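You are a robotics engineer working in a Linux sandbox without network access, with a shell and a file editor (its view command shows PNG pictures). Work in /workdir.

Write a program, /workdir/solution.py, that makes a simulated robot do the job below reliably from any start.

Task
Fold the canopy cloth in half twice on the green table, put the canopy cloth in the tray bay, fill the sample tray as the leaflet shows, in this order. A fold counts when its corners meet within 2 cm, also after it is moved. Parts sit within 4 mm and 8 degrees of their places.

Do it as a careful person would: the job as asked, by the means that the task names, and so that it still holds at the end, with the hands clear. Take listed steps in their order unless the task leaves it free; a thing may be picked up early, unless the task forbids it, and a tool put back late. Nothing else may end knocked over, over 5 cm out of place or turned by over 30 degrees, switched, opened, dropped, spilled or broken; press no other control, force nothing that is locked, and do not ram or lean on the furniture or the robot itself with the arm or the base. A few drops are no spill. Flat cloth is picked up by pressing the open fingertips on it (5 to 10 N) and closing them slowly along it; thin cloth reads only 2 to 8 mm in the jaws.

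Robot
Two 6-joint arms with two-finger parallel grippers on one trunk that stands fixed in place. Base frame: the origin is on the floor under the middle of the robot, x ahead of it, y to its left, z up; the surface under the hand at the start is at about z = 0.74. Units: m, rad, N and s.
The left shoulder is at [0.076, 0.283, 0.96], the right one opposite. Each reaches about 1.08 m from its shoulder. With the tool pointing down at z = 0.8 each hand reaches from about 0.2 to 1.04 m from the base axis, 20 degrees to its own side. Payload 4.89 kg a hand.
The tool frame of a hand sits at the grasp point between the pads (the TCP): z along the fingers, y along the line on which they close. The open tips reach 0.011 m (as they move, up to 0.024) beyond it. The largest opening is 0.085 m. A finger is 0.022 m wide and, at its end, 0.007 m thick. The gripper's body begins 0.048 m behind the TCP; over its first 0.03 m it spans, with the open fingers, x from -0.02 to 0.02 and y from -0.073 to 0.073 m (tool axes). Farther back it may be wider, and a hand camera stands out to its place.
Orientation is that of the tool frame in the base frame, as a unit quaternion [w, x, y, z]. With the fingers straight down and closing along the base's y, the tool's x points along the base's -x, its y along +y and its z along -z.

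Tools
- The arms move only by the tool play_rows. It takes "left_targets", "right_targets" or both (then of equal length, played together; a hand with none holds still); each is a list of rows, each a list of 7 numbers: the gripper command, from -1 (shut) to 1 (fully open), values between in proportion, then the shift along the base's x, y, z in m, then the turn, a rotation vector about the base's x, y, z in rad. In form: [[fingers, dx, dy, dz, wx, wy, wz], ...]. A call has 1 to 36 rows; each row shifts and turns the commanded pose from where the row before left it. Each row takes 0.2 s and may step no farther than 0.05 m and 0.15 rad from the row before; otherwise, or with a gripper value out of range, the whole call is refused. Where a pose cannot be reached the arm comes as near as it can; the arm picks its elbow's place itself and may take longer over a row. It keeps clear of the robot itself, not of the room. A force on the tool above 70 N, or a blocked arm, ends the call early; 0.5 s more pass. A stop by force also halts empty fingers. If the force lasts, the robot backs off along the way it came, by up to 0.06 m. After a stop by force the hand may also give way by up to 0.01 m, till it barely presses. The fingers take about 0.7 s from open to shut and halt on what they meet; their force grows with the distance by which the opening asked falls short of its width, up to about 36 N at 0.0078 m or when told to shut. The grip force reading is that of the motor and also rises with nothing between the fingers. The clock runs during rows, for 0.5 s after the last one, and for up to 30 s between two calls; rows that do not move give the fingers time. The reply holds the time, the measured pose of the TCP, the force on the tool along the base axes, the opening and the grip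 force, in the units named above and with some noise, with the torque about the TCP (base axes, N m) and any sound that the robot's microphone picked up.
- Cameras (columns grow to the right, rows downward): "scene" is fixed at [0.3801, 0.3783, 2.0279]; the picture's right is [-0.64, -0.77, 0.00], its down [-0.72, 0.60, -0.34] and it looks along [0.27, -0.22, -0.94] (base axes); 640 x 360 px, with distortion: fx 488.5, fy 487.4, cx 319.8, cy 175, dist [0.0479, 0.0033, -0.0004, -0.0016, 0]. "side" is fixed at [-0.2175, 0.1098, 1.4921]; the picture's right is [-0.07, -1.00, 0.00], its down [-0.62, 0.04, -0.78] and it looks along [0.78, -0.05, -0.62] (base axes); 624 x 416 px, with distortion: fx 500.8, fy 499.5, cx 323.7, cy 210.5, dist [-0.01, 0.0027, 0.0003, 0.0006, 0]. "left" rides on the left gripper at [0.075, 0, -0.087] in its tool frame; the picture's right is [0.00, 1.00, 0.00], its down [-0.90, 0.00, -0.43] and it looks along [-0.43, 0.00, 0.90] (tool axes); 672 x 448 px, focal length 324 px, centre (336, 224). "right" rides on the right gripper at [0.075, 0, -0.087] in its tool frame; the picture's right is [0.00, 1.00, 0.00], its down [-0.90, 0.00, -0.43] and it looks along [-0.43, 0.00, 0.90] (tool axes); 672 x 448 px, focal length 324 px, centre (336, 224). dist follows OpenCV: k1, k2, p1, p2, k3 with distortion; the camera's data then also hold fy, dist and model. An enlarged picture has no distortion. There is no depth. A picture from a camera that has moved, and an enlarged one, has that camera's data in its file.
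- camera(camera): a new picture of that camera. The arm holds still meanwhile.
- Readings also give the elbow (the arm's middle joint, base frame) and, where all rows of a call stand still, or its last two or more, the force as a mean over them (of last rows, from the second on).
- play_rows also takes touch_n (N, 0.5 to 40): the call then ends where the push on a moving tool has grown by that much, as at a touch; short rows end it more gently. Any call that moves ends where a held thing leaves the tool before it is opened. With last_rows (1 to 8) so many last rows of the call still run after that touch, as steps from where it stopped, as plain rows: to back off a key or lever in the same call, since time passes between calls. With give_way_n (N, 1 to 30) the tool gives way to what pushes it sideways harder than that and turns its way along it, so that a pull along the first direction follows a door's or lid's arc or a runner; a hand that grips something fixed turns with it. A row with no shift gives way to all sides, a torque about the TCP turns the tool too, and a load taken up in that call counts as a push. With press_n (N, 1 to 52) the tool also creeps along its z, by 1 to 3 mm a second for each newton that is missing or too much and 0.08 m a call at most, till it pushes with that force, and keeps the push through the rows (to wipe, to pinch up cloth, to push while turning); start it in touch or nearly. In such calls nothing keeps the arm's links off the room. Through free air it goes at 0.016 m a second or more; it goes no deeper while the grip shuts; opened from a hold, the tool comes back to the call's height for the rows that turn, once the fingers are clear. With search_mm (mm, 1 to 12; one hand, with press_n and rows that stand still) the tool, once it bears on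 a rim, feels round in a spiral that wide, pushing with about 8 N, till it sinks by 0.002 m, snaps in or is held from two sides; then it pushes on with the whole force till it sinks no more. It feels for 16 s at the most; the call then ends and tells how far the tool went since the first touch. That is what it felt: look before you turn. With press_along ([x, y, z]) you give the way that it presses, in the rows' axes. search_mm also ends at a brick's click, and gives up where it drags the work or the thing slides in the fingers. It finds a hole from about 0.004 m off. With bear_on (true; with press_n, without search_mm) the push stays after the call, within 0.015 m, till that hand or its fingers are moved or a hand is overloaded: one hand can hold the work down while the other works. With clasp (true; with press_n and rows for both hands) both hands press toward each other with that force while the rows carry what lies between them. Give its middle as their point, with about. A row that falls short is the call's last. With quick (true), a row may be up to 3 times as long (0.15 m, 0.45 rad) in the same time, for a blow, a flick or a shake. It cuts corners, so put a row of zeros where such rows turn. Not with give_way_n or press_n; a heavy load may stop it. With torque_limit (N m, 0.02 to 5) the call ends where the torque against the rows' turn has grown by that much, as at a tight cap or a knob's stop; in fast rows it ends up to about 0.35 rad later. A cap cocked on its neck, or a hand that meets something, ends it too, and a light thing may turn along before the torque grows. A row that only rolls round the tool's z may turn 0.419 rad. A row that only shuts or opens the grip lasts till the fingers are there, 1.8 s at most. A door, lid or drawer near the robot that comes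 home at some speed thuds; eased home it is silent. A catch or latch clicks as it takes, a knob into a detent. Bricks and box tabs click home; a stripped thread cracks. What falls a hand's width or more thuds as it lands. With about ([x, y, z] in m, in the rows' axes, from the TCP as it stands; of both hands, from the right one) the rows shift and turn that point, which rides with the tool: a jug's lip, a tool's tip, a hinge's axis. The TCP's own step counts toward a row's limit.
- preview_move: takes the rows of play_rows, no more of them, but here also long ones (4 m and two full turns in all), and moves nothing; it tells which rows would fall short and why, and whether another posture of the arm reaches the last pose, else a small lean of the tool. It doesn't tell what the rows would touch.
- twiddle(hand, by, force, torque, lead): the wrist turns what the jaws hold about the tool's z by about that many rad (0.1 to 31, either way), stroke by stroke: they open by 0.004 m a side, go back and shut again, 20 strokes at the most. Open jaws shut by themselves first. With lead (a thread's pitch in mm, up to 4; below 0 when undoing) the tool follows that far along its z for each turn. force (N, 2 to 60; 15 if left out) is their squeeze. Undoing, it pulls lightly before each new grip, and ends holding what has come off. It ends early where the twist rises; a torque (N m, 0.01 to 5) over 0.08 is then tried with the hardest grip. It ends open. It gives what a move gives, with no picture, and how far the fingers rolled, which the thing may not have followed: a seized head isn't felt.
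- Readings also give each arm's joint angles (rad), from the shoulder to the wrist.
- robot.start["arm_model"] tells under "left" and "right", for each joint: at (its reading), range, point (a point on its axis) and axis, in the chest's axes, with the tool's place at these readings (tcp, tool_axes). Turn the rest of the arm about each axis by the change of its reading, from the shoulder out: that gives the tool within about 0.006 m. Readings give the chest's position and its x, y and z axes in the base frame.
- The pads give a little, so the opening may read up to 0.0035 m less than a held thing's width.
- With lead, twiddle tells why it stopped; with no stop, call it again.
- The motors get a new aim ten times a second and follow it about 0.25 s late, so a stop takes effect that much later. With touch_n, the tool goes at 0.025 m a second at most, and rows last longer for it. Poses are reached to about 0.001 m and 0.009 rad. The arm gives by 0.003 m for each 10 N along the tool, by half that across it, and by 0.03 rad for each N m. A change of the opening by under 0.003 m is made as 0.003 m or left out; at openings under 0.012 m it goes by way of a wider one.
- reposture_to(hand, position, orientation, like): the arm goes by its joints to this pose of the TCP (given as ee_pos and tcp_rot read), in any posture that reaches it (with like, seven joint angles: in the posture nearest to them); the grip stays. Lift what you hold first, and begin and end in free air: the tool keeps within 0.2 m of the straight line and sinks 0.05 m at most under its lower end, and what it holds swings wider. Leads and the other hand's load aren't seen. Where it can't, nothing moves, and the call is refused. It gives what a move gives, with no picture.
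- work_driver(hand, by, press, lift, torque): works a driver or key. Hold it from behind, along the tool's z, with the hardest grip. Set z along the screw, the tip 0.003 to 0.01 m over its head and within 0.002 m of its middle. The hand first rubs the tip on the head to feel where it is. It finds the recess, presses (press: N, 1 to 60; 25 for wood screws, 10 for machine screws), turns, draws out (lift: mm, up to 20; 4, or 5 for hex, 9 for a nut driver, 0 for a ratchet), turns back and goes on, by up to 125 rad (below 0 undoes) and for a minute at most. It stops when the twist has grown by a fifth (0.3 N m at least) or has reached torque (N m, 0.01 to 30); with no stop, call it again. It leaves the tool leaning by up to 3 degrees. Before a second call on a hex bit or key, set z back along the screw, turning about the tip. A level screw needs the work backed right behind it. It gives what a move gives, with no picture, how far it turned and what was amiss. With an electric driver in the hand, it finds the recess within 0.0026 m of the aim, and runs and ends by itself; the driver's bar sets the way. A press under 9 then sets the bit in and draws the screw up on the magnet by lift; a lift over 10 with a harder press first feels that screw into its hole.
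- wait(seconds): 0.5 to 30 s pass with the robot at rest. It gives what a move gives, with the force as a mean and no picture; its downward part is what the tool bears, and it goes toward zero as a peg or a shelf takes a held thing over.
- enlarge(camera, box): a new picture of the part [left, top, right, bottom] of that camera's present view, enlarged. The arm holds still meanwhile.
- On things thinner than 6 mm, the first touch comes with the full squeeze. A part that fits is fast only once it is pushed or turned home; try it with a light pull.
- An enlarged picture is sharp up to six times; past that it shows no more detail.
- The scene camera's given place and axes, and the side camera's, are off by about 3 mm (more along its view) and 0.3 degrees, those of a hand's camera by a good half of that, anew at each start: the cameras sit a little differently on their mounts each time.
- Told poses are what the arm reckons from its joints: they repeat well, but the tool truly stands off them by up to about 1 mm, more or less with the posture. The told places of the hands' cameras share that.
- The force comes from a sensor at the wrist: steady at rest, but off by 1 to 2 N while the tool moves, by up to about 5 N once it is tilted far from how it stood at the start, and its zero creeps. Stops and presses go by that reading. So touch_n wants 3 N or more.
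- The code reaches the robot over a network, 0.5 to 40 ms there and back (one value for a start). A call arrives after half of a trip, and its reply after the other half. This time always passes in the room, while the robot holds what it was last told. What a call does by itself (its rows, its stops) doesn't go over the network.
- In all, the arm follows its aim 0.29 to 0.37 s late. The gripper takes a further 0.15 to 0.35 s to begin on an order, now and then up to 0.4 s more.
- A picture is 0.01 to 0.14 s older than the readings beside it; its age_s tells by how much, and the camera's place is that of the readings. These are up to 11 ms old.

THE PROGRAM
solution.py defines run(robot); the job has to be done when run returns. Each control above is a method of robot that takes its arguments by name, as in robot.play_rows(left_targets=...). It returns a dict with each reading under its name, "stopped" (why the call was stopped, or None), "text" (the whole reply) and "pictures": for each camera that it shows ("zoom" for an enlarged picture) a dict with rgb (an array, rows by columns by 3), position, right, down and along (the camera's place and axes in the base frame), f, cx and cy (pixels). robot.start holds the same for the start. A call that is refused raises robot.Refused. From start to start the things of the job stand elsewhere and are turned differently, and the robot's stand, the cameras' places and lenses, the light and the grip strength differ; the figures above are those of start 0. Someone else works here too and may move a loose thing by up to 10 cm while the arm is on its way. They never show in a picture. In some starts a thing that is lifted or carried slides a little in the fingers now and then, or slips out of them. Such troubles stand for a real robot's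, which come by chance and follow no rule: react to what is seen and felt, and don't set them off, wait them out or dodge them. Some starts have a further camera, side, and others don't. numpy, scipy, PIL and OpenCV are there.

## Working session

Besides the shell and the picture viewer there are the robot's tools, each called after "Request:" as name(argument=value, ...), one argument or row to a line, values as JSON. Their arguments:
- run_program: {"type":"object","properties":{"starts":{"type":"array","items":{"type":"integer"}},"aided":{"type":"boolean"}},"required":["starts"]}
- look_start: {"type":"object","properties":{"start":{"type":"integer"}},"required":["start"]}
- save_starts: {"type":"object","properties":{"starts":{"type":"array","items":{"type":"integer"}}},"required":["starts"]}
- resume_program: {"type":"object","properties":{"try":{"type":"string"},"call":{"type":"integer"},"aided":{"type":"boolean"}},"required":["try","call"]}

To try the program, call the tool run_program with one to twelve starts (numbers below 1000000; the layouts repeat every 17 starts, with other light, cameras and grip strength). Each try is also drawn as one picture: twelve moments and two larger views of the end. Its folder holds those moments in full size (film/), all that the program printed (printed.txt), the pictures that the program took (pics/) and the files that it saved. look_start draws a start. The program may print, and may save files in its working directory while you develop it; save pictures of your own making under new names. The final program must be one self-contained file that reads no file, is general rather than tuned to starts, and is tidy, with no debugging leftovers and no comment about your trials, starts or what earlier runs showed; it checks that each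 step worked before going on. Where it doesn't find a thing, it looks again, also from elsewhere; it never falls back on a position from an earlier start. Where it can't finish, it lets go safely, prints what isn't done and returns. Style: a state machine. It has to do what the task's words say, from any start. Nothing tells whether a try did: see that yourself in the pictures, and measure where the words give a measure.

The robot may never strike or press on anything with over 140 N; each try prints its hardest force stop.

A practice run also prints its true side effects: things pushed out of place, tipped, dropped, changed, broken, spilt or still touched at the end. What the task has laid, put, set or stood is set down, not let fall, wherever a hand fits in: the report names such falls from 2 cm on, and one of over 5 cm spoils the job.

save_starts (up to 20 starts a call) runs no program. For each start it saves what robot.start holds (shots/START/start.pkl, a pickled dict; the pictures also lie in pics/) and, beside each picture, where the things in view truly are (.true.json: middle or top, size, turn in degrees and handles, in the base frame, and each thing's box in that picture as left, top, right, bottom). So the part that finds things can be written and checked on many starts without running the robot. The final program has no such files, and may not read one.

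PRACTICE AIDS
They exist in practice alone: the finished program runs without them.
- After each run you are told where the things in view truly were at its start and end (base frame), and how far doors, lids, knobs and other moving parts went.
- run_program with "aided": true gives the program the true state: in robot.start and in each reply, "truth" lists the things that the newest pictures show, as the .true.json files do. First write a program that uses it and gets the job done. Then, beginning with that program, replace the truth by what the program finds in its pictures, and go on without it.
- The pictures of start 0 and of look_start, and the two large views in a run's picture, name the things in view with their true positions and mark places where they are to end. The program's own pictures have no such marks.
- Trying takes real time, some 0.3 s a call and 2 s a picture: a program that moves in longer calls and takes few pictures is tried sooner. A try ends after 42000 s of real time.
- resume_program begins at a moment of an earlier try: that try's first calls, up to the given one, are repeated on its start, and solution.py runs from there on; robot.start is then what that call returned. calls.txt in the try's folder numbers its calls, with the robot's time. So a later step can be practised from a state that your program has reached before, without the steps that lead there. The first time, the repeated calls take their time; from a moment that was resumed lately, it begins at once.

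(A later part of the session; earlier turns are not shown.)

```bash
cd /workdir && cat build.sh && ls src && cat src/a_base.py
```

```text
#!/bin/bash
# build.sh a b c -> solution.py ; stdin appended if "-" is given
cd /workdir/src; cat "$@" > /workdir/solution.py; python3 -m py_compile /workdir/solution.py
a_base.py
b_scene.py
c_sheet.py
d_cloth.py
dbg.py
e_parts.py
f_fill.py
g_job.py
x_carry.py
x_look.py
x_pinch.py
x_res.py
x_spread.py
import collections
import copy

import cv2
import numpy as np
from scipy import ndimage, optimize
from scipy.spatial.transform import Rotation

HANDS = ("left", "right")
OUTWARD = {"left": -1.0, "right": 1.0}
UP = np.array([0.0, 0.0, 1.0])
FINGERS_DOWN = Rotation.from_quat([0, 1, 0, 0])
JAW_MAX = 0.085
LENS = np.array([0.075, 0.0, -0.087])
SIGHT = np.array([-0.18, 0.0, 0.984])


# ---------------------------------------------------------------- geometry

def norm(v):
    return float(np.linalg.norm(v))


def unit(v):
    v = np.asarray(v, float)
    return v / max(norm(v), 1e-9)


def wrap(angle, period=2 * np.pi):
    return (angle + period / 2) % period - period / 2


def heading(v):
    return float(np.arctan2(v[1], v[0]))


def toward(angle):
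    return np.array([np.cos(angle), np.sin(angle)])


def left_of(v):
    return np.array([-v[1], v[0]])


def turned(v, angle):
    return np.asarray(v) @ np.array([toward(angle), left_of(toward(angle))])


def at(xy, z):
    return np.array([xy[0], xy[1], z], float)


class Frame:
    """A level frame, given by its origin and turn in the frame that it is based on."""

    def __init__(self, origin, yaw):
        self.origin = np.array(origin, float)
        self.yaw = float(yaw)
        self.axes = Rotation.from_euler("z", yaw).as_matrix()

    def to_base(self, p):
        return self.origin + np.asarray(p) @ self.axes.T

    def from_base(self, p):
        return (np.asarray(p) - self.origin) @ self.axes

    def nudged(self, x, y, yaw, z=0.0):
        return Frame(self.origin + [x, y, z], self.yaw + yaw)


class Pose:
    """A tool pose: place, turn about the upright, and the lean of the fingers.

    With no lean the hand's camera sits opposite to toward(yaw) and the jaws
    close across it. The lean is a level vector: where the fingers point, in rad.
    """

    def __init__(self, p, yaw, lean=(0.0, 0.0)):
        self.p = np.array(p, float)
        self.yaw = float(yaw)
        self.lean = np.array(lean, float)
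        tilt = Rotation.from_rotvec([self.lean[1], -self.lean[0], 0.0])
        self.rot = tilt * Rotation.from_rotvec(self.yaw * UP) * FINGERS_DOWN
        self.axes = self.rot.as_matrix()

    @staticmethod
    def of(p, rot):
        z = rot.apply(UP)
        lean = unit(z[:2]) * np.arccos(np.clip(-z[2], -1, 1))
        level = Rotation.from_rotvec([-lean[1], lean[0], 0.0]) * rot
        return Pose(p, heading(level.apply([-1.0, 0, 0])), lean)

    def moved(self, shift):
        return Pose(self.p + shift, self.yaw, self.lean)

    def backed(self, distance):
        return self.moved(-distance * self.axes[:, 2])

    def placed(self, p):
        return Pose(p, self.yaw, self.lean)

    def blend(self, other, s):
        return Pose(self.p + s * (other.p - self.p), self.yaw + s * (other.yaw - self.yaw),
                    self.lean + s * (other.lean - self.lean))


class View:
    """A picture with its camera's data, in a given frame."""

    def __init__(self, picture, frame):
        self.rgb = np.asarray(picture["rgb"])
        self.height, self.width = self.rgb.shape[:2]
        self.eye = frame.from_base(picture["position"])
        axes = np.array([picture[k] for k in ("right", "down", "along")], float) @ frame.axes
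        self.axes = Rotation.from_matrix(axes).as_matrix()
        self.focal = np.array([picture["f"], picture.get("fy", picture["f"])], float)
        self.centre = np.array([picture["cx"], picture["cy"]], float) - 0.5
        self.dist = np.array(picture.get("dist", np.zeros(5)), float)
        self.free = np.pad(np.ones((self.height - 4, self.width - 4), np.uint8), 2)

    def remounted(self, error):
        """The same picture from a camera that is shifted and turned by error, in its own axes."""
        view = copy.copy(self)
        view.eye = self.eye + error[:3] @ self.axes
        view.axes = Rotation.from_rotvec(error[3:]).as_matrix() @ self.axes
        return view

    def _bend(self, n):
        k1, k2, p1, p2, k3 = self.dist[:5]
        x, y = n[..., 0], n[..., 1]
        r2 = np.minimum(x * x + y * y, 3.0)
        k = 1 + r2 * (k1 + r2 * (k2 + r2 * k3))
        return np.stack([x * k + 2 * p1 * x * y + p2 * (r2 + 2 * x * x),
                         y * k + p1 * (r2 + 2 * y * y) + 2 * p2 * x * y], -1)

    def pixel(self, points):
        c = (np.asarray(points, float) - self.eye) @ self.axes.T
        n = c[..., :2] / np.maximum(c[..., 2:], 1e-4)
        return (self._bend(n) if self.dist.any() else n) * self.focal + self.centre

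    def ray(self, pixels):
        seen = (np.asarray(pixels, float) - self.centre) / self.focal
        n = seen
        if self.dist.any():
            for _ in range(6):
                n = n + seen - self._bend(n)
        return np.concatenate([n, np.ones_like(n[..., :1])], -1) @ self.axes

    def ground(self, pixels, z=0.0):
        ray = self.ray(pixels)
        return self.eye + ray * ((z - self.eye[2]) / ray[..., 2:])

    def shows(self, points):
        uv = np.round(np.clip(self.pixel(points), 0, [self.width - 1, self.height - 1])).astype(int)
        return self.free[uv[..., 1], uv[..., 0]] > 0

    def without(self, things):
        """The same picture, in which these things count as not seen."""
        view = copy.copy(self)
        view.free = self.free.copy()
        for thing in things:
            view.hide(thing.points())
        return view

    def box(self, points):
        """The part of the picture to enlarge for these points."""
        uv = self.pixel(points)
        size = np.array([self.width, self.height])
        half = size / 2 * np.clip((np.ptp(uv, axis=0) / size).max(), 1 / 6, 1)
        centre = np.clip((uv.min(0) + uv.max(0)) / 2, half, size - half)
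        return [*(centre - half), *(centre + half)]

    def hide(self, points):
        """Marks what lies behind the hull of these points as not seen."""
        points = points[(points - self.eye) @ self.axes[2] > 0.01]
        if len(points) > 2:
            hull = cv2.convexHull(np.clip(self.pixel(points), -9999, 9999).astype(np.int32))
            cv2.fillConvexPoly(self.free, hull, 0)
            cv2.polylines(self.free, [hull], True, 0, int(self.focal[0] / 30))

    def sample(self, points, image=None):
        """The picture's values at a 2-D array of points; 0 outside of it."""
        uv = np.clip(self.pixel(points), -9, 9999).astype(np.float32)
        return cv2.remap(self.rgb if image is None else image, uv[..., 0], uv[..., 1], cv2.INTER_LINEAR)


class Grid:
    """A raster over the table: columns along x, rows along y."""

    def __init__(self, low, high, step):
        self.low, self.step = np.array(low, float), step
        self.size = np.round((np.array(high) - self.low) / step).astype(int) + 1

    def points(self, z=0.0):
        x, y = np.meshgrid(*(self.low[k] + self.step * np.arange(self.size[k]) for k in (0, 1)))
        return np.stack([x, y, np.full_like(x, z)], -1)

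    def cell(self, xy):
        return (np.asarray(xy)[..., :2] - self.low) / self.step

    def place(self, cells):
        return self.low + self.step * np.asarray(cells)

    def read(self, image, xy):
        cells = self.cell(xy)
        return ndimage.map_coordinates(image, [cells[..., 1], cells[..., 0]], order=1, output=float)


class Block:
    """Something in the way: an upright prism over a rectangle with round corners."""

    def __init__(self, centre, size, top, yaw=0.0, radius=0.0):
        self.centre, self.half = np.array(centre[:2], float), np.array(size, float) / 2
        self.top, self.radius = top, radius
        self.axes = np.array([toward(yaw), left_of(toward(yaw))])

    def beside(self, points):
        out = np.abs((points[..., :2] - self.centre) @ self.axes.T) - self.half
        return np.linalg.norm(np.maximum(out, 0), axis=-1) + np.minimum(out.max(-1), 0) - self.radius

    def points(self):
        corners = self.centre + (self.half + self.radius) * [[1, 1], [1, -1], [-1, -1], [-1, 1]] @ self.axes
        return np.array([at(xy, z) for xy in corners for z in (0.0, self.top)])

    def gap(self, points):
        beside, above = self.beside(points), points[..., 2] - self.top
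        return np.hypot(np.maximum(beside, 0), np.maximum(above, 0)) + np.minimum(np.maximum(beside, above), 0)


# ---------------------------------------------------------------- the robot

def finger_length(opening):
    """How far the fingertips reach beyond the TCP."""
    return float(np.interp(opening, [0, 0.045, 0.065, JAW_MAX], [0.0235, 0.0225, 0.019, 0.012]))


def hand_outline(opening):
    """Points on the outside of the fingers, and of the rest of the hand, in tool axes."""
    def skin(profile):
        rings = np.vstack([np.linspace(a, b, 5) for a, b in zip(profile, profile[1:])])
        return np.vstack([rings * [x, y, 1] for x in (-1, 0, 1) for y in (-1, 1)])

    half, tip = opening / 2, finger_length(opening)
    knuckle = 0.061 + 0.1 * opening, -0.061 - 0.29 * opening
    fingers = skin([(0.011, half, tip - 0.037), (0.011, half, tip), (0.011, half + 0.007, tip),
                    (0.008, half + 0.013, tip - 0.006), (0.008, half + 0.013, tip - 0.036)])
    body = skin([(0.014, half + 0.014, tip - 0.038), (0.014, half + 0.031, tip - 0.045),
                 (0.014, *knuckle), (0.037, 0.03, -0.1), (0.037, 0.03, -0.15)])
    palm = skin([(0.019, 0.0, -0.047), (0.019, 0.025, -0.047)])
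    camera = [(x, y, z) for x, z in ((0.088, -0.082), (0.066, -0.092), (0.097, -0.103), (-0.052, -0.082))
              for y in (-0.013, 0.013)]
    return fingers, np.vstack([body, palm, camera])


Posture = collections.namedtuple("Posture", "stretch pitch roll spine")


class Arm:
    """What one arm can reach, from the robot's own model of it."""

    THICK = 0.07

    def __init__(self, start, hand):
        model = start["arm_model"][hand]
        point = np.array(model["point"]) + start["chest position"]
        tcp = np.array(model["tcp"]) + start["chest position"]
        across = np.array(model["axis"][1])
        self.root = at(point[0], point[1][2])
        self.upper = norm(np.cross(point[3] - point[1], across))
        self.fore = norm(np.cross(point[4] - point[3], across))
        self.offset = float((point[5] - point[0]) @ across)
        self.wrist = float((point[6] - point[5]) @ np.cross(across, UP))
        self.tool = norm(np.cross(tcp - point[5], model["axis"][5]))

    def posture(self, p, axes):
        """The share of its length that the arm stretches, the wrist's pitch and roll, and points along the arm."""
        x, _, z = axes.T
        head = p - self.tool * z
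        bearing = self.bearing(head)
        ahead = at(toward(bearing), 0)
        outward = unit(np.cross(z, np.cross(UP, ahead)))
        wrist = head - self.wrist * outward
        far, high = (wrist - self.root) @ ahead, wrist[2] - self.root[2]
        span = np.hypot(far, high)
        rise = np.arctan2(high, far) + np.arccos(np.clip(
            (self.upper ** 2 + span ** 2 - self.fore ** 2) / (2 * self.upper * span), -1, 1))
        elbow = self.root + self.upper * (np.cos(rise) * ahead + np.sin(rise) * UP)
        end = self.root + far * ahead + high * UP
        spine = np.vstack([np.linspace(elbow, end, 6), (end + wrist) / 2, wrist, wrist - 0.03 * outward, head])
        roll = np.arctan2(np.cross(-x, outward) @ z, -x @ outward)
        pitch = heading([(end - elbow)[2], (end - elbow) @ ahead]) % (2 * np.pi) + heading([outward @ ahead, outward[2]])
        return Posture(float(span / (self.upper + self.fore)), pitch, float(roll), spine)

    def bearing(self, p):
        w = p - self.root
        return heading(w) - float(np.arcsin(np.clip(self.offset / max(norm(w[:2]), 1e-6), -1, 1)))


class Rig:
    """Moves and pictures, in the frame of the work place."""

    STRETCH = 0.978
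    PITCH = 4.68
    ROLL = 2.9

    def __init__(self, robot):
        self.robot = robot
        self.last = robot.start
        self.arms = {hand: Arm(robot.start, hand) for hand in HANDS}
        self.jaws = {hand: JAW_MAX for hand in HANDS}
        self.frame = Frame([0, 0, 0], 0)
        self.mounts = {hand: np.zeros(6) for hand in HANDS}
        self.blocks = {}

    def call(self, control, **arguments):
        reply = getattr(self.robot, control)(**arguments)
        if "left_ee_pos" in reply:
            self.last = reply
        return reply

    def view(self, camera, box=None):
        """A new picture, or that part of it enlarged."""
        if box is None:
            picture = self.call("camera", camera=camera)["pictures"][camera]
        else:
            picture = self.call("enlarge", camera=camera, box=[int(round(v)) for v in box])["pictures"]["zoom"]
        view = View(picture, self.frame)
        if camera in HANDS:
            pose = self.pose(camera)
            fingers, body = hand_outline(self.width(camera))
            for part in (fingers, body[body[:, 0] < 0.02]):
                for side in (-1, 1):
                    view.hide(pose.p + part[part[:, 1] * side >= 0] @ pose.axes.T)
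            view = view.remounted(self.mounts[camera])
        return view

    def wait(self, seconds):
        self.call("wait", seconds=seconds)

    def width(self, hand):
        return self.last[hand + "_width"]

    def force(self, hand):
        return np.array(self.last[hand + "_contact_force"]) @ self.frame.axes

    def pose(self, hand):
        w, x, y, z = self.last[hand + "_tcp_rot"]
        rot = Rotation.from_euler("z", -self.frame.yaw) * Rotation.from_quat([x, y, z, w])
        return Pose.of(self.frame.from_base(self.last[hand + "_ee_pos"]), rot)

    def tip(self, hand):
        pose = self.pose(hand)
        return pose.p + finger_length(self.width(hand)) * pose.axes[:, 2]

    def posture(self, hand, pose):
        posture = self.arms[hand].posture(self.frame.to_base(pose.p), self.frame.axes @ pose.axes)
        return posture._replace(spine=self.frame.from_base(posture.spine))

    def bearing(self, hand, p):
        """The yaw at which the hand at p has its camera toward the arm."""
        return self.arms[hand].bearing(self.frame.to_base(p)) - self.frame.yaw

    def reaches(self, hand, pose):
        posture = self.posture(hand, pose)
        return posture.stretch <= self.STRETCH and posture.pitch <= self.PITCH and abs(posture.roll) <= self.ROLL

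    def room(self, hand, pose, opening=0.0, without=()):
        """The least gap between the hand or its arm and the known things; fingers may touch the table."""
        fingers, body = (pose.p + points @ pose.axes.T for points in hand_outline(opening))
        spine = self.posture(hand, pose).spine
        gaps = [1.0]
        for name, block in self.blocks.items():
            if name not in without:
                gaps += [block.gap(body).min(), block.gap(spine).min() - Arm.THICK]
                if name != "table":
                    gaps.append(block.gap(fingers).min())
        return float(min(gaps))

    def apart(self, poses):
        """The least distance between the middle lines of the two arms at these poses."""
        left, right = (self.posture(hand, poses[hand]).spine for hand in HANDS)
        return float(np.linalg.norm(left[:, None] - right, axis=-1).min())

    def tipped(self, hand, tip, yaw, lean=(0.0, 0.0), way=None, opening=0.0, most=1.1):
        """The pose with the fingertips at tip that leans no farther along way than the reach needs, or None."""
        way = toward(self.bearing(hand, tip)) if way is None else way
        for more in np.arange(0.0, most, 0.04):
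            pose = Pose(tip, yaw, np.asarray(lean) + more * way)
            pose = pose.moved(-finger_length(opening) * pose.axes[:, 2])
            if self.reaches(hand, pose):
                return pose
        return None

    def facing(self, hand, target, distance, yaw=None):
        """The steepest pose from which the hand's camera has the target in the free part of its picture."""
        way = self.bearing(hand, target)
        for lean in np.arange(0.0, 1.1, 0.05):
            pose = Pose(target, way if yaw is None else yaw, lean * toward(way))
            pose = pose.moved(-pose.axes @ (LENS + distance * SIGHT))
            if self.reaches(hand, pose):
                break
        return pose

    def _unwound(self, hand, pose):
        bearing = self.bearing(hand, pose.p)
        return Pose(pose.p, bearing + wrap(pose.yaw - bearing), pose.lean)

    def move(self, paths, speed=0.22, turn=0.7, jaws=None, **options):
        """Takes each hand through its list of poses, both in step; True unless it was stopped."""
        for hand, opening in (jaws or {}).items():
            self.jaws[hand] = opening
        paths = {hand: [self._unwound(hand, pose) for pose in [self.pose(hand)] + list(path)]
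                 for hand, path in paths.items()}
        legs = len(next(iter(paths.values()))) - 1
        spans = [max(max(norm(p[k + 1].p - p[k].p) / speed,
                         (abs(p[k + 1].yaw - p[k].yaw) + norm(p[k + 1].lean - p[k].lean)) / turn, 1e-6)
                     for p in paths.values()) for k in range(legs)]
        ends = np.concatenate([[0], np.cumsum(spans)])
        count = int(np.ceil(ends[-1] / 0.2))
        pace = np.ones(count) if count < 3 else np.array([0.35, 0.75] + [1.0] * (count - 2) + [0.7, 0.3])
        marks = np.interp(np.cumsum(pace) / pace.sum() * ends[-1], ends, np.arange(legs + 1))
        rows = {}
        for hand, path in paths.items():
            poses = [path[0]]
            for mark in marks:
                k = min(int(mark), legs - 1)
                poses.append(path[k].blend(path[k + 1], mark - k))
            rows[hand] = [self.row(hand, b.p - a.p, (b.rot * a.rot.inv()).as_rotvec())
                          for a, b in zip(poses, poses[1:])]
        return self.play(rows, **options)

    def go(self, hand, *poses, jaws=None, **options):
        return self.move({hand: poses}, jaws=None if jaws is None else {hand: jaws}, **options)

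    def rest(self, hand):
        """A pose in which the hand is out of the other's way."""
        root = self.frame.from_base(self.arms[hand].root)[:2]
        p = at(root + 0.48 * unit([0.6 * OUTWARD[hand], -0.15] - root), 0.3)
        return self.tipped(hand, p, self.bearing(hand, p))

    def make_way(self, hand, pose, jaws=None):
        """Takes the hand to a pose in free air, and the other hand to its rest."""
        other = HANDS[hand == "left"]
        paths = {hand: [pose]}
        if norm(self.pose(other).p - self.rest(other).p) > 0.02:
            paths[other] = [self.rest(other)]
            if norm((self.pose(other).p - pose.p)[:2]) < 0.25:
                self.move({other: paths.pop(other)})
        return self.move(paths, jaws=None if jaws is None else {hand: jaws})

    def row(self, hand, shift=(0, 0, 0), spin=(0, 0, 0), jaws=None):
        opening = self.jaws[hand] if jaws is None else jaws
        command = np.clip(2 * opening / JAW_MAX - 1, -1, 1)
        return [float(v) for v in (command, *self.frame.axes @ shift, *self.frame.axes @ spin)]

    def play(self, rows, **options):
        count = len(next(iter(rows.values())))
        for first in range(0, count, 36):
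            part = {hand + "_targets": r[first:first + 36] for hand, r in rows.items()}
            if self.call("play_rows", **part, **options)["stopped"]:
                return False
        return True

    def set_jaws(self, jaws):
        self.jaws.update(jaws)
        self.play({hand: [self.row(hand)] for hand in jaws})
```

```bash
cd /workdir && cat src/b_scene.py
```

```text
# ---------------------------------------------------------------- seeing the table and the tray

TABLE_HEIGHT = 0.74
TABLE = np.array([1.2, 0.68])
FRONT = -TABLE[1] / 2
TRAY = np.array([0.212, 0.37])
RIM, PLATE, FLOOR = 0.024, 0.018, 0.005
BAY = np.array([0.0, 0.092])
BAY_SIZE = np.array([0.2, 0.174])
SOCKETS = [(np.array([x, y]), width / 2)
           for y, widths in ((-0.023, (0.041, 0.041)), (-0.083, (0.031, 0.0364)), (-0.143, (0.02, 0.025)))
           for x, width in zip((-0.075, -0.025, 0.025, 0.075), widths + widths[::-1])]


def log_colours(rgb, blur=0.0):
    rgb = rgb.astype(np.float32)
    return np.log((cv2.GaussianBlur(rgb, (0, 0), blur) if blur else rgb) + 4)


def greenness(rgb):
    """About 1 on the table's own colour, 0 on anything else."""
    red, green, blue = log_colours(rgb, 0.7).transpose(2, 0, 1)
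    excess = green - np.maximum(red, blue)
    level = np.median(excess[excess > 0.1]) if (excess > 0.1).any() else 1.0
    return np.clip(excess / level, 0, 1).astype(np.float32)


def brightness(rgb):
    return np.sqrt(rgb.astype(np.float32).mean(-1) / 255)


def inside(points, size, centre=(0.0, 0.0)):
    return (np.abs(np.asarray(points)[..., :2] - centre) <= np.asarray(size) / 2).all(-1)


def locate(grid, layers, reach, yaws):
    """Where, and how turned, stencils fit best on maps; layers are (map, stencil). Gives (score, xy, yaw)."""
    reach = round(reach / grid.step) * grid.step
    points = Grid([-reach] * 2, [reach] * 2, grid.step).points()[..., :2]
    best = (-np.inf, None, 0.0)
    for yaw in yaws:
        score = 0
        for image, stencil in layers:
            weights = stencil(turned(points, -yaw)).astype(np.float32)
            score = score + cv2.filter2D(image.astype(np.float32), -1, weights / np.abs(weights).sum(),
                                         borderType=cv2.BORDER_CONSTANT)
        _, top, _, cell = cv2.minMaxLoc(score)
        if top > best[0]:
            best = (top, grid.place(cell), yaw)
    return best


class Edges:
    """Points on the edges of a thing, in its own frame, with normals toward the brighter side."""

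    def __init__(self, points, normals):
        self.points, self.normals = np.array(points), np.array(normals)

    @staticmethod
    def line(start, end, z, count):
        """A straight edge that is brighter on its left."""
        normal = at(left_of(unit(np.subtract(end, start))), 0)
        return Edges(np.linspace(at(start, z), at(end, z), count), [normal] * count)

    @staticmethod
    def ring(centre, radius, z, count=24):
        normals = np.array([at(toward(angle), 0) for angle in np.arange(count) * 2 * np.pi / count])
        return Edges(at(centre, z) + radius * normals, normals)

    @staticmethod
    def joined(pieces):
        return Edges(np.vstack([e.points for e in pieces]), np.vstack([e.normals for e in pieces]))

    def find(self, view, image, frame, reach, least):
        """The edges that the picture shows within reach of where the frame has them, with their pixels."""
        steps = np.linspace(-reach, reach, 41)
        probes = frame.to_base(self.points[:, None] + steps[:, None] * self.normals[:, None])
        pixel_step = np.median(np.linalg.norm(np.diff(view.pixel(probes), axis=1), axis=-1))
        blur = max(1.0, 1.0 / pixel_step)
        slope = ndimage.gaussian_filter1d(view.sample(probes, image), blur, axis=1, order=1, mode="nearest")
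        if image.ndim == 3:
            slope = np.linalg.norm(slope, axis=-1)
        rows, peak = np.arange(len(slope)), slope[:, 1:-1].argmax(1) + 1
        before, top, after = (slope[rows, peak + k] for k in (-1, 0, 1))
        good = view.shows(probes).all(1) & (top * blur * 2.5 > least) & (top > np.maximum(before, after))
        shift = np.clip((after - before) / np.maximum(2 * (2 * top - before - after), 1e-9), -1, 1)
        spots = self.points + (steps[peak] + shift * (steps[1] - steps[0]))[:, None] * self.normals
        return Edges(self.points[good], self.normals[good]), view.pixel(frame.to_base(spots[good]))

    def misfit(self, view, pixels, frame):
        heights = frame.origin[2] + self.points[:, 2:]
        return ((frame.from_base(view.ground(pixels, heights)) - self.points) * self.normals).sum(1)


def align(frame, view, layers, reaches, tolerance, turning=True):
    """Fits the frame to edges; layers are (edges, image, least step). Gives it with the number that fit."""
    misfit, free = np.array([]), np.array([1, 1, turning])
    for reach in reaches:
        found = [edges.find(view, image, frame, reach, least) for edges, image, least in layers]
        edges, pixels = Edges.joined([e for e, _ in found]), np.vstack([p for _, p in found])
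        if len(pixels) < 10:
            return frame, 0
        fit = optimize.least_squares(
            lambda v: np.append(edges.misfit(view, pixels, frame.nudged(*v * free)), 0.02 * v * [1, 1, 0.1]),
            np.zeros(3), loss="cauchy", f_scale=max(tolerance / 2, reach / 8))
        frame, misfit = frame.nudged(*fit.x * free), fit.fun[:-3]
    return frame, int((np.abs(misfit) < tolerance).sum())


def find_table(views):
    """The frame at the middle of the table's top, y away from the robot, or None."""
    grid = Grid([-0.4, -1.2], [2.0, 1.2], 0.008)
    points = grid.points(TABLE_HEIGHT)
    evidence = sum(view.shows(points) * np.where(view.sample(points, greenness(view.rgb)) > 0.5, 1.0, -0.4)
                   for view in views)
    layers = [(evidence, lambda p: inside(p, TABLE))]
    _, _, yaw = locate(grid, layers, 0.7, np.radians(np.arange(0, 180, 3)))
    score, xy, yaw = locate(grid, layers, 0.7, yaw + np.radians(np.arange(-2, 2.1, 0.5)))
    if score < 0.15:
        return None
    return Frame(at(xy, TABLE_HEIGHT), wrap(yaw + np.pi * (xy @ left_of(toward(yaw)) < 0)))


def table_error(view):
    """How the table's edges lie off the view's frame, or None if too little of them is seen."""
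    x, y = TABLE / 2
    corners = [(-x, y), (-x, -y), (x, -y), (x, y)]
    edges = Edges.joined([Edges.line(a, b, 0.0, int(norm(np.subtract(a, b)) * 100)) for a, b in zip(corners, corners[1:])])
    hidden_side = ((view.eye - edges.points) * edges.normals).sum(1) > -0.02
    edges = Edges(edges.points[hidden_side], edges.normals[hidden_side])
    frame, count = align(Frame([0, 0, 0], 0), view, [(edges, greenness(view.rgb), 0.3)], (0.025, 0.01), 0.002)
    return frame if count >= 25 else None


def front_edge(view, x):
    """The y of the table's front edge at x, as a view from over the table shows it, or None."""
    edges = Edges.line((x - 0.2, FRONT), (x + 0.2, FRONT), 0.0, 60)
    frame, count = align(Frame([0, 0, 0], 0), view, [(edges, greenness(view.rgb), 0.3)], (0.018, 0.006), 0.0015)
    return float(frame.to_base([x, FRONT, 0.0])[1]) if count >= 15 else None


def find_leaflet(view):
    """Blocks for the standing leaflet, which leans back from its foot; none if it is not seen."""
    grid = Grid(-TABLE / 2, TABLE / 2, 0.004)
    points = grid.points()
    colours = log_colours(view.sample(points), 0.7)
    table = view.shows(points) & (view.sample(points, greenness(view.rgb)) > 0.7)
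    paper = view.shows(points) & (np.ptp(colours, axis=-1) < 0.25) & (colours[..., 0] > np.median(colours[table][:, 0]) + 0.15)
    labels, count = ndimage.label(ndimage.binary_opening(ndimage.binary_fill_holes(paper), iterations=2) & (points[..., 1] > 0))
    sizes = np.bincount(labels.ravel(), minlength=2)[1:]
    if sizes.max() * grid.step ** 2 < 0.004:
        return {}
    x, y = points[labels == sizes.argmax() + 1][:, :2].T
    foot = np.percentile(y, 0.5) - 0.003
    left, right = np.percentile(x[y < foot + 0.03], [0, 100]) + [-0.01, 0.01]
    return {f"leaflet {k}": Block([(left + right) / 2, foot + back + 0.1], [right - left, 0.2], top)
            for k, (back, top) in enumerate(((0.0, 0.07), (0.035, 0.14), (0.07, 0.27)))}


class Tray:
    """Where the sample tray lies, and which of its sockets are still open."""

    def __init__(self):
        self.frame = None
        self.open = set(range(len(SOCKETS)))

    def place(self, xy, z=0.0):
        return self.frame.to_base(at(xy, z))

    def block(self):
        return Block(self.frame.origin, TRAY, RIM, self.frame.yaw)

    def plate_edges(self):
        label = [(-0.0483, -0.165), (-0.0483, -0.1768), (0.0483, -0.1768), (0.0483, -0.165)]
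        return Edges.joined([Edges.ring(*SOCKETS[k], PLATE) for k in self.open]
                            + [Edges.line((0.09, 0.0034), (-0.09, 0.0034), PLATE, 36)]
                            + [Edges.line(a, b, PLATE, 8) for a, b in zip(label, label[1:] + label[:1])])

    def rim_edges(self, view):
        x, y = TRAY / 2
        sides = []
        for start, end in (((-x, 0.01 - y), (-x, y - 0.01)), ((x, y - 0.01), (x, 0.01 - y)),
                           ((x - 0.01, -y), (0.01 - x, -y))):
            side = Edges.line(start, end, 0.0, 16)
            if (self.frame.from_base(view.eye) - side.points[0]) @ side.normals[0] < 0:
                side.points[:, 2] = RIM - 0.001
            sides.append(side)
        return Edges.joined(sides)

    def search(self, view):
        """Looks for the tray all over the table."""
        grid = Grid(-TABLE / 2 - 0.03, TABLE / 2, 0.004)
        points = grid.points(PLATE)
        seen = view.shows(points)
        green = seen * (2 * view.sample(points, greenness(view.rgb)) - 1)
        light = view.sample(points, brightness(view.rgb))
        detail = seen * np.clip((light - cv2.GaussianBlur(light, (0, 0), 5)) / 0.06, -1, 1)

        def outline(p):
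            return 3.0 * (inside(p, TRAY + 0.04) & ~inside(p, TRAY + 0.01)) - inside(p, TRAY)

        def plate(p):
            holes = sum(np.linalg.norm(p - SOCKETS[k][0], axis=-1) < SOCKETS[k][1] for k in self.open)
            return inside(p, (0.2, 0.18), (0, -0.085)) - 2.5 * holes - inside(p, (0.2, 0.03), (0, 0.02))

        _, xy, yaw = locate(grid, [(green, outline), (detail, plate)], 0.24, np.radians(np.arange(-180, 180, 4)))
        known, self.frame = self.frame, Frame(at(xy, 0), yaw)
        if self.follow(view, (0.01, 0.005, 0.003)):
            return True
        self.frame = known
        return False

    def follow(self, view, reaches=(0.005, 0.0025)):
        """Refines the tray's place; False if the picture does not show it near where it was."""
        light, green = brightness(view.rgb), greenness(view.rgb)
        plate = self.plate_edges()
        frame, count = align(self.frame, view, [(plate, light, 0.04), (self.rim_edges(view), green, 0.3)], reaches, 0.001)
        if count < max(30, 0.45 * view.shows(frame.to_base(plate.points)).sum()):
            return False
        self.frame = frame
        return True

    def calibrate(self, views):
        """How the camera of these views truly sits on its mount, from how they show the sockets."""
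        rings = Edges.joined([Edges.ring(*SOCKETS[k], PLATE) for k in self.open])
        found = [(view, *rings.find(view, brightness(view.rgb), self.frame, 0.003, 0.04))
                 for view in views if self.follow(view, (0.008, 0.004))]
        if len(found) < 3:
            return np.zeros(6)
        spread = np.array([0.002] * 3 + [0.004] * 3 + [0.02, 0.02, 0.05, 0.001])

        def misfit(v):
            frame = self.frame.nudged(*v[6:])
            return np.concatenate([edges.misfit(view.remounted(v[:6]), pixels, frame) / 0.0015
                                   for view, edges, pixels in found] + [v / spread])

        fit = optimize.least_squares(misfit, np.zeros(10), x_scale=spread, loss="soft_l1")
        self.frame = self.frame.nudged(*fit.x[6:9])
        return fit.x[:6]
```

```bash
cd /workdir && cat src/e_parts.py src/f_fill.py
```

```text
# ---------------------------------------------------------------- seeing the parts

class Kind:
    """A sort of part: its radius at each height (mm), how far down the fingertips go, and its symmetry."""

    def __init__(self, profile, hold, period=None):
        z, r = np.array(profile).T / 1000
        self.z = np.union1d(z, np.linspace(0, z[-1], 20))
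        self.r = np.interp(self.z, z, r)
        self.height, self.radius, self.hold, self.period = z[-1], r.max(), hold, period
        self.width = 2 * self.r[self.z >= hold].max()


KINDS = {
    "handle": Kind([(0, 19), (2, 20), (60, 20), (78, 19.4)], 0.055, 2 * np.pi),
    "runner": Kind([(0, 14), (2, 15), (7, 15), (12, 10), (14, 9), (41, 9), (42, 11.2), (45, 11.2)], 0.028, np.pi / 4),
    "knob": Kind([(0, 15), (3, 16.3), (13, 17.7), (18, 18), (25, 17), (31, 13.7), (36, 7.5), (38, 1)], 0.0135),
    "ferrule": Kind([(0, 9), (2, 9.5), (10, 9.5), (25, 8), (55, 4.3)], 0.016),
    "finial": Kind([(0, 11.5), (2, 12), (17, 12), (22, 10.8), (26, 8.3), (29, 4.3), (30, 1)], 0.011),
}

# Bounds of log(red / green), log(blue / green) and log(brightness), each less that of the table.
COLOURS = {
    "red": [(0.9, 3.0), (-0.4, 0.5), (-3.0, 0.2)],
    "black": [(-0.25, 0.35), (-0.25, 0.5), (-4.0, -0.9)],
    "blue": [(-1.0, 0.1), (0.55, 2.0), (-2.0, 0.3)],
    "yellow": [(0.25, 0.7), (-3.0, -0.6), (-1.2, 0.5)],
    "white": [(0.1, 0.4), (0.05, 0.42), (-0.6, 2.0)],
    "brown": [(0.35, 0.8), (-0.4, 0.28), (-1.6, 0.2)],
    "pink": [(0.5, 0.95), (0.33, 0.8), (-0.6, 1.0)],
    "gold": [(0.1, 0.7), (-3.0, -0.5), (-1.8, 0.3)],
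    "silver": [(0.1, 0.4), (0.05, 0.45), (-0.7, 2.0)],
    "teal": [(-1.5, -0.2), (0.1, 0.55), (-1.2, 0.4)],
}

# The leaflet's steps: each part with its socket. The handles' buttons face the tray's label.
LEAFLET = [("red", "handle", 0), ("black", "handle", 1), ("blue", "handle", 2), ("yellow", "handle", 3),
           ("black", "runner", 4), ("white", "runner", 7), ("brown", "knob", 5), ("pink", "knob", 6),
           ("brown", "ferrule", 8), ("gold", "ferrule", 11), ("silver", "finial", 9), ("teal", "finial", 10)]
BUTTON_HEADING = -np.pi / 2

# Half of the wire clip on a handle's top, whose closed end points to the button.
CLIP = np.array([(8.5, 0), (7.5, 4), (4.5, 6.5), (1, 7.3), (-3.5, 6.5), (-6.5, 4.7), (-8.3, 3), (-10.3, 4.5)]) / 1000


class Tints:
    """A view's colours beside that of the table; known things and what is off the table count as not seen."""

    def __init__(self, view, things=()):
        self.view, self.green = view.without(things), greenness(view.rgb)
        pixels = np.stack(np.meshgrid(np.arange(view.width), np.arange(view.height)), -1)
        self.view.free &= inside(view.ground(pixels), TABLE - 0.008) & (view.ray(pixels)[..., 2] < 0) | (self.green > 0.7)
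        colours = log_colours(view.rgb, 0.7)
        table = colours[self.green > 0.7]
        red, green, blue = (colours - (np.median(table, 0) if len(table) else 0)).transpose(2, 0, 1)
        self.values = np.stack([red - green, blue - green, (red + green + blue) / 3], -1)
        self.green *= self.values[..., 2] > -1.0

    def match(self, colour):
        low, high = np.array(COLOURS[colour]).T
        return ((self.values > low) & (self.values < high)).all(-1).astype(np.float32)


class Part:
    """One of the samples: where its foot stands, if that is known, and how it is turned."""

    def __init__(self, colour, kind, socket):
        self.name, self.colour, self.kind, self.socket = f"{colour} {kind}", colour, KINDS[kind], socket
        self.foot = None
        self.turn = None
        self.seated = False

    def block(self):
        return Block(self.foot, (0.0, 0.0), self.foot[2] + self.kind.height, radius=self.kind.radius)

    def points(self, margin=0.0):
        return self.foot + np.vstack([Edges.ring((0, 0), r + margin, z, 12).points for z, r in zip(self.kind.z, self.kind.r)])

    def colour_score(self, sights, grid, level):
        """For each cell, how much of the part's colour these Tints show over it: 1 at best, under 0 for bare table."""
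        kind, total, weight = self.kind, 0.0, 0.0
        for tints in sights:
            match = tints.match(self.colour)
            for z in np.linspace(0.3, 0.9, 4) * kind.height:
                points = grid.points(level + z)
                seen = tints.view.shows(points).astype(np.float32)
                hits, green = (seen * tints.view.sample(points, image) for image in (match, tints.green))
                near = 0.45 * np.interp(z, kind.z, kind.r) / grid.step
                wide = int(6 * (kind.radius + kind.height / 4) / grid.step)
                total += cv2.GaussianBlur(hits - 0.7 * green, (0, 0), near) - 2 * cv2.blur(hits, (wide, wide))
                weight += cv2.GaussianBlur(seen, (0, 0), near)
        return total / np.maximum(weight, 4.0)

    def shape_score(self, sights, foot):
        """The place near foot at which it stands out best from the green table, and how well."""
        shifts = Grid([-0.021] * 2, [0.021] * 2, 0.0015).points().reshape(-1, 1, 3)
        total = 0.0
        for points_of, sign in ((lambda e: e.points * [0.7, 0.7, 1], -1), (lambda e: e.points - 0.003 * e.normals, 1)):
            green, weight = 0.0, 0.0
            for tints in sights:
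                points = foot + shifts + points_of(self.outline(tints.view.eye - foot))[::2]
                seen = tints.view.shows(points)
                green += (seen * (tints.view.sample(points, tints.green) - 0.5)).mean(1)
                weight += seen.mean(1)
            total += sign * green / np.maximum(weight, 0.7)
        total -= 2 * np.linalg.norm(shifts[:, 0], axis=1)
        return float(total.max()), foot + shifts[total.argmax(), 0]

    def find(self, sights, grid, blocks=()):
        """Puts the part where its colour and shape show best on the table; False if they show nowhere."""
        score, points = self.colour_score(sights, grid, 0.0), grid.points()
        for block in blocks:
            score[block.beside(points) < 0] = 0
        best, self.foot = 0.6, None
        for _ in range(4):
            _, top, _, cell = cv2.minMaxLoc(score)
            if top < 0.1:
                break
            shape, foot = self.shape_score(sights, at(grid.place(cell), 0))
            if shape > 0.3 and shape + top > best:
                best, self.foot = shape + top, foot
            score[np.linalg.norm(points[..., :2] - grid.place(cell), axis=-1) < 0.03] = 0
        return self.foot is not None

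    def outline(self, eye):
        """Its outline for an eye at that place from its foot, with normals that point inward."""
        kind = self.kind
        scale = eye[2] / (eye[2] - kind.z)
        centres, radii = eye[:2] * (1 - scale[:, None]), kind.r * scale
        normals = Edges.ring((0, 0), 1.0, 0.0, 72).normals
        rims = centres[:, None] + radii[:, None, None] * normals[:, :2]
        level, angle = np.nonzero((np.linalg.norm(rims[:, :, None] - centres, axis=-1) - radii).min(-1) > -2e-5)
        return Edges(kind.r[level, None] * normals[angle] + kind.z[level, None] * UP, -normals[angle])

    def fit(self, view):
        """Refines its place, and finds its turn, from a close picture; False if its outline is not there."""
        edges, frame = self.outline(view.eye - self.foot), Frame(self.foot, 0.0)
        frame, count = align(frame, view, [(edges, log_colours(view.rgb), 0.1)], (0.004, 0.002, 0.001), 0.0006, False)
        if count < 0.4 * len(edges.points):
            return False
        self.foot = frame.origin
        if self.kind is KINDS["handle"]:
            self.turn = self._clip_turn(view)
        elif self.kind is KINDS["runner"]:
            self.turn = self._notch_turn(view)
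        return True

    def _clip_turn(self, view):
        half = np.vstack([np.linspace(a, b, 4) for a, b in zip(CLIP, CLIP[1:])])
        wire, turns = np.vstack([half, half * [1, -1]]), np.radians(np.arange(0, 360, 1.5))
        grid = Grid([-0.014] * 2, [0.014] * 2, 0.0002)
        top = cv2.GaussianBlur(view.sample(self.foot + grid.points(self.kind.height - 0.001), brightness(view.rgb)), (0, 0), 1.5)
        shifts = Grid([-0.0012] * 2, [0.0012] * 2, 0.0003).points()[..., :2].reshape(-1, 1, 2)
        return max(turns, key=lambda turn: grid.read(top, shifts + turned(wire, turn)).mean(1).max())

    def _notch_turn(self, view):
        ring = Edges.ring(self.foot, 0.0138, self.foot[2] + 0.005, 192)
        angles = np.arctan2(ring.normals[:, 1], ring.normals[:, 0])
        facing = np.clip(np.cos(angles - heading(view.eye - self.foot)) + 0.5, 0, 1)
        shade = view.sample(ring.points[None], log_colours(view.rgb, 1.0))[0].mean(-1)
        shade = (shade - ndimage.uniform_filter1d(shade, 24, mode="wrap")) * facing
        return float(np.angle(shade @ np.exp(8j * angles))) / 8


def find_parts(parts, views, blocks):
    """Finds the loose parts, the biggest first; what a found one covers counts no more for the others."""
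    sights = [Tints(view, blocks + [part for part in parts if part.seated]) for view in views]
    grid = Grid(-TABLE / 2, TABLE / 2, 0.003)
    for part in sorted(parts, key=lambda part: (-part.kind.r.mean() * part.kind.height, part.colour == "black")):
        if not part.seated and part.find(sights, grid, blocks):
            part.turn = None
            for tints in sights:
                tints.view.hide(part.points(-0.003))


def strange_area(view, things, centre, reach):
    """How much of the table around centre is covered by something other than these things."""
    tints, grid = Tints(view, things), Grid(centre[:2] - reach, centre[:2] + reach, 0.002)
    points = grid.points()
    covered = tints.view.shows(points) & (view.sample(points, tints.green) < 0.3) & inside(points, TABLE - 0.03)
    return ndimage.binary_opening(covered, iterations=2).sum() * grid.step ** 2


# ---------------------------------------------------------------- handling the parts

class Hold:
    """How the hand holds a part: its yaw and lean at the table, and its yaw at the socket if it can go there."""

    def __init__(self, yaw, lean, socket_yaw):
        self.yaw, self.lean, self.socket_yaw = yaw, lean, socket_yaw


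class Filler:
    """Takes the parts from the table and sets them into their sockets."""

    HAND = "right"
    CLEAR = 0.1
    BITE = 0.012
    TO_OPEN, TO_LET_GO = 0.01, 0.005

    def __init__(self, rig, tray):
        self.rig, self.tray = rig, tray
        self.parts = [Part(*step) for step in LEAFLET]

    def furniture(self):
        return [block for name, block in self.rig.blocks.items() if name == "tray" or name.startswith("leaflet")]

    def note_places(self):
        """Brings the things that the arms keep clear of up to date."""
        blocks = self.rig.blocks
        blocks.pop("parts", None)
        blocks["tray"] = self.tray.block()
        blocks["plate"] = Block(self.tray.frame.origin, TRAY, PLATE, self.tray.frame.yaw)
        for part in self.parts:
            blocks.pop(part.name, None)
            if part.foot is not None:
                blocks[part.name] = part.block()

    def socket(self, part):
        return self.tray.place(SOCKETS[part.socket][0], FLOOR)

    def pose(self, part, foot, yaw, lean=(0.0, 0.0)):
        """The hand's pose on the part when that has its foot there."""
        pose = Pose(foot + (part.kind.hold + self.BITE) * UP, yaw, lean)
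        return pose.backed(finger_length(part.kind.width) - self.BITE)

    def above(self, part, foot, yaw, lean=(0.0, 0.0)):
        return self.pose(part, at(foot, self.CLEAR), yaw, lean)

    def travel(self, pose, **options):
        """Takes the hand to a pose high over the table, by the front if the leaflet is in the way."""
        rig, start = self.rig, self.rig.pose(self.HAND)
        top = max(start.p[2], pose.p[2])
        if max(start.p[1], pose.p[1]) < -0.03:
            return rig.go(self.HAND, pose, **options)
        front = [end.placed([end.p[0] + 0.02 * (end.p[1] > -0.03), min(end.p[1], -0.03), top]) for end in (start, pose)]
        return rig.go(self.HAND, *front, pose, **options)

    def survey(self, spots):
        rig, views = self.rig, []
        for spot in spots:
            bearing = rig.bearing(self.HAND, at(spot, 0))
            rig.make_way(self.HAND, rig.facing(self.HAND, at(spot, 0), 0.45, np.pi * (np.cos(bearing) < 0)), JAW_MAX)
            views.append(rig.view(self.HAND))
        return views

    # -- choosing the hold

    def _room(self, part, foot, yaw, lean, spare, without=()):
        """The least gap for the hand on and over the part, or -1 if it does not reach there."""
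        rig, poses = self.rig, [self.pose(part, foot, yaw, lean), self.above(part, foot, yaw, lean)]
        if not all(rig.reaches(self.HAND, pose) for pose in poses):
            return -1.0
        return min(rig.room(self.HAND, pose, part.kind.width + spare, [part.name, "plate", *without]) for pose in poses)

    def socket_yaws(self, part, yaw):
        """The yaws at the socket that turn the part as the leaflet shows, if it is taken at this yaw."""
        period = part.kind.period
        if period is None or part.turn is None:
            return self.tray.frame.yaw + np.radians(np.arange(0, 360, 15))
        return yaw + self.tray.frame.yaw + BUTTON_HEADING - part.turn + np.arange(0, 2 * np.pi - 0.01, period)

    def choose_hold(self, part):
        """The hold with the most room, upright and fit for the socket if there is one; None if there is none."""
        rig, socket, options = self.rig, self.socket(part), []
        bearing = rig.bearing(self.HAND, part.foot)
        yaws = bearing + np.radians(np.arange(0, 360, 7.5))
        if part.kind is KINDS["handle"] and part.turn is not None:
            yaws = part.turn + np.radians([side * off + half for off in (0, 15, 30, 40, 44) for side in (1, -1) for half in (0, 180)])
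        for yaw in yaws:
            way = toward(yaw) * np.sign(np.cos(yaw - bearing))
            for lean in np.arange(0.0, 0.95, 0.05):
                room = self._room(part, part.foot, yaw, lean * way, self.TO_OPEN)
                if room > -1:
                    break
            if room > 0.0015:
                options.append((min(room, 0.01) - 0.03 * lean - 0.0005 * abs(wrap(yaw - bearing)), yaw, lean * way))
        best, rooms = (-np.inf, None), {}
        for merit, yaw, lean in options:
            best = max(best, (merit - 1, Hold(yaw, lean, None)), key=lambda option: option[0])
            for end in [] if lean.any() else self.socket_yaws(part, yaw):
                if end not in rooms:
                    rooms[end] = self._room(part, socket, end, lean, self.TO_LET_GO, ["tray"])
                if rooms[end] > 0.0005:
                    roll = abs(wrap(end - rig.bearing(self.HAND, socket)) - wrap(yaw - bearing))
                    best = max(best, (merit + min(rooms[end], 0.008) - 0.0005 * roll, Hold(yaw, lean, end)), key=lambda option: option[0])
        return best[1]

    def free_spot(self, part, hold):
        """(foot, yaw, lean) for setting the held part down where the hand can take it again from any side, or None."""
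        rig = self.rig
        spots = Grid([-0.1, FRONT + 0.04], [TABLE[0] / 2 - 0.04, 0.03], 0.02).points().reshape(-1, 3)
        space = np.min([block.beside(spots) for name, block in rig.blocks.items() if name not in ("table", part.name)], 0)
        cost = np.linalg.norm(spots - self.socket(part), axis=1) - 10 * np.minimum(space, 0.08)
        for foot in spots[np.argsort(cost)]:
            bearing = rig.bearing(self.HAND, foot)
            if all(rig.reaches(self.HAND, self.above(part, foot + at(0.02 * toward(bearing), 0), bearing + turn)) for turn in (-2, 0, 2)):
                for turn in np.radians([0, 30, -30, 60, -60, 90, -90]):
                    yaw = hold.yaw + turn
                    if self._room(part, foot, yaw, turned(hold.lean, turn), self.TO_OPEN) > 0.005:
                        return foot, yaw, turned(hold.lean, turn)
        return None

    # -- the moves

    def sight(self, part, hold):
        """Looks at the part from over it; False if it, or what stands around it, is not as it was known."""
        rig = self.rig
        self.travel(self.above(part, part.foot, hold.yaw, hold.lean), jaws=JAW_MAX)
        view = rig.view(self.HAND)
        others = [other for other in self.parts if other is not part and other.foot is not None]
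        taller = [other for other in others if norm(other.foot - view.eye) < norm(part.foot - view.eye)]
        if not part.find([Tints(view, self.furniture() + taller)], Grid(part.foot[:2] - 0.02, part.foot[:2] + 0.02, 0.002)):
            return False
        if not part.fit(rig.view(self.HAND, view.box(part.points(0.008))).without(taller)):
            return False
        return strange_area(view, self.furniture() + others + [part], part.foot, 0.07) < 0.00015

    def holds(self, part):
        return abs(self.rig.width(self.HAND) - part.kind.width + 0.002) < 0.005

    def pick(self, part, hold):
        """Takes the part and lifts it; False, with the hand open over it, if that fails."""
        rig = self.rig
        pose, above = self.pose(part, part.foot, hold.yaw, hold.lean), self.above(part, part.foot, hold.yaw, hold.lean)
        opening = part.kind.width + self.TO_OPEN
        rig.go(self.HAND, pose.moved((0.09 - part.kind.hold) * UP), jaws=opening)
        rig.set_jaws({self.HAND: opening})
        if rig.go(self.HAND, pose, touch_n=5):
            rig.set_jaws({self.HAND: part.kind.width - 0.011})
            if self.holds(part) and rig.go(self.HAND, above, speed=0.12) and self.holds(part):
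                return True
            rig.set_jaws({self.HAND: opening})
        rig.go(self.HAND, rig.pose(self.HAND).placed(at(rig.pose(self.HAND).p, above.p[2])), speed=0.12)
        return False

    def let_go(self, part):
        rig = self.rig
        rig.set_jaws({self.HAND: rig.width(self.HAND) + self.TO_LET_GO + 0.001})
        pose = rig.pose(self.HAND)
        rig.go(self.HAND, pose.moved(0.03 * UP), speed=0.06)
        rig.go(self.HAND, pose.moved(self.CLEAR * UP))

    def set_down(self, part, foot, yaw, lean):
        """Stands the held part on the table."""
        rig, pose = self.rig, self.pose(part, foot, yaw, lean)
        if self.travel(self.above(part, foot, yaw, lean), speed=0.18) and rig.go(self.HAND, pose.moved(0.025 * UP)):
            rig.go(self.HAND, pose.moved(-0.005 * UP), touch_n=3)
        self.let_go(part)
        part.foot, part.turn = foot, None

    def see_tray(self, held=None):
        """Brings the tray's place up to date from where the hand is; False if it is not near where it was."""
        rig = self.rig
        things = [part for part in self.parts if part.foot is not None]
        view = rig.view(self.HAND).without(things)
        return self.tray.follow(view, (0.006, 0.003, 0.0015))

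    def insert(self, part, yaw):
        """Lowers the held part into its socket, feeling for it if need be; False, lifted again, if it does not go in."""
        rig, pose = self.rig, self.pose(part, self.socket(part), yaw)
        rig.go(self.HAND, pose.moved((self.CLEAR - 0.015) * UP), pose.moved(0.03 * UP), speed=0.12)
        rig.go(self.HAND, pose.moved(-0.003 * UP), touch_n=3)
        if rig.pose(self.HAND).p[2] - pose.p[2] > 0.006 and self.holds(part):
            rig.play({self.HAND: [rig.row(self.HAND)] * 3}, press_n=8, search_mm=5)
        if rig.pose(self.HAND).p[2] - pose.p[2] < 0.009 and self.holds(part):
            return True
        rig.go(self.HAND, rig.pose(self.HAND).placed(pose.p + self.CLEAR * UP), speed=0.12)
        return False
```

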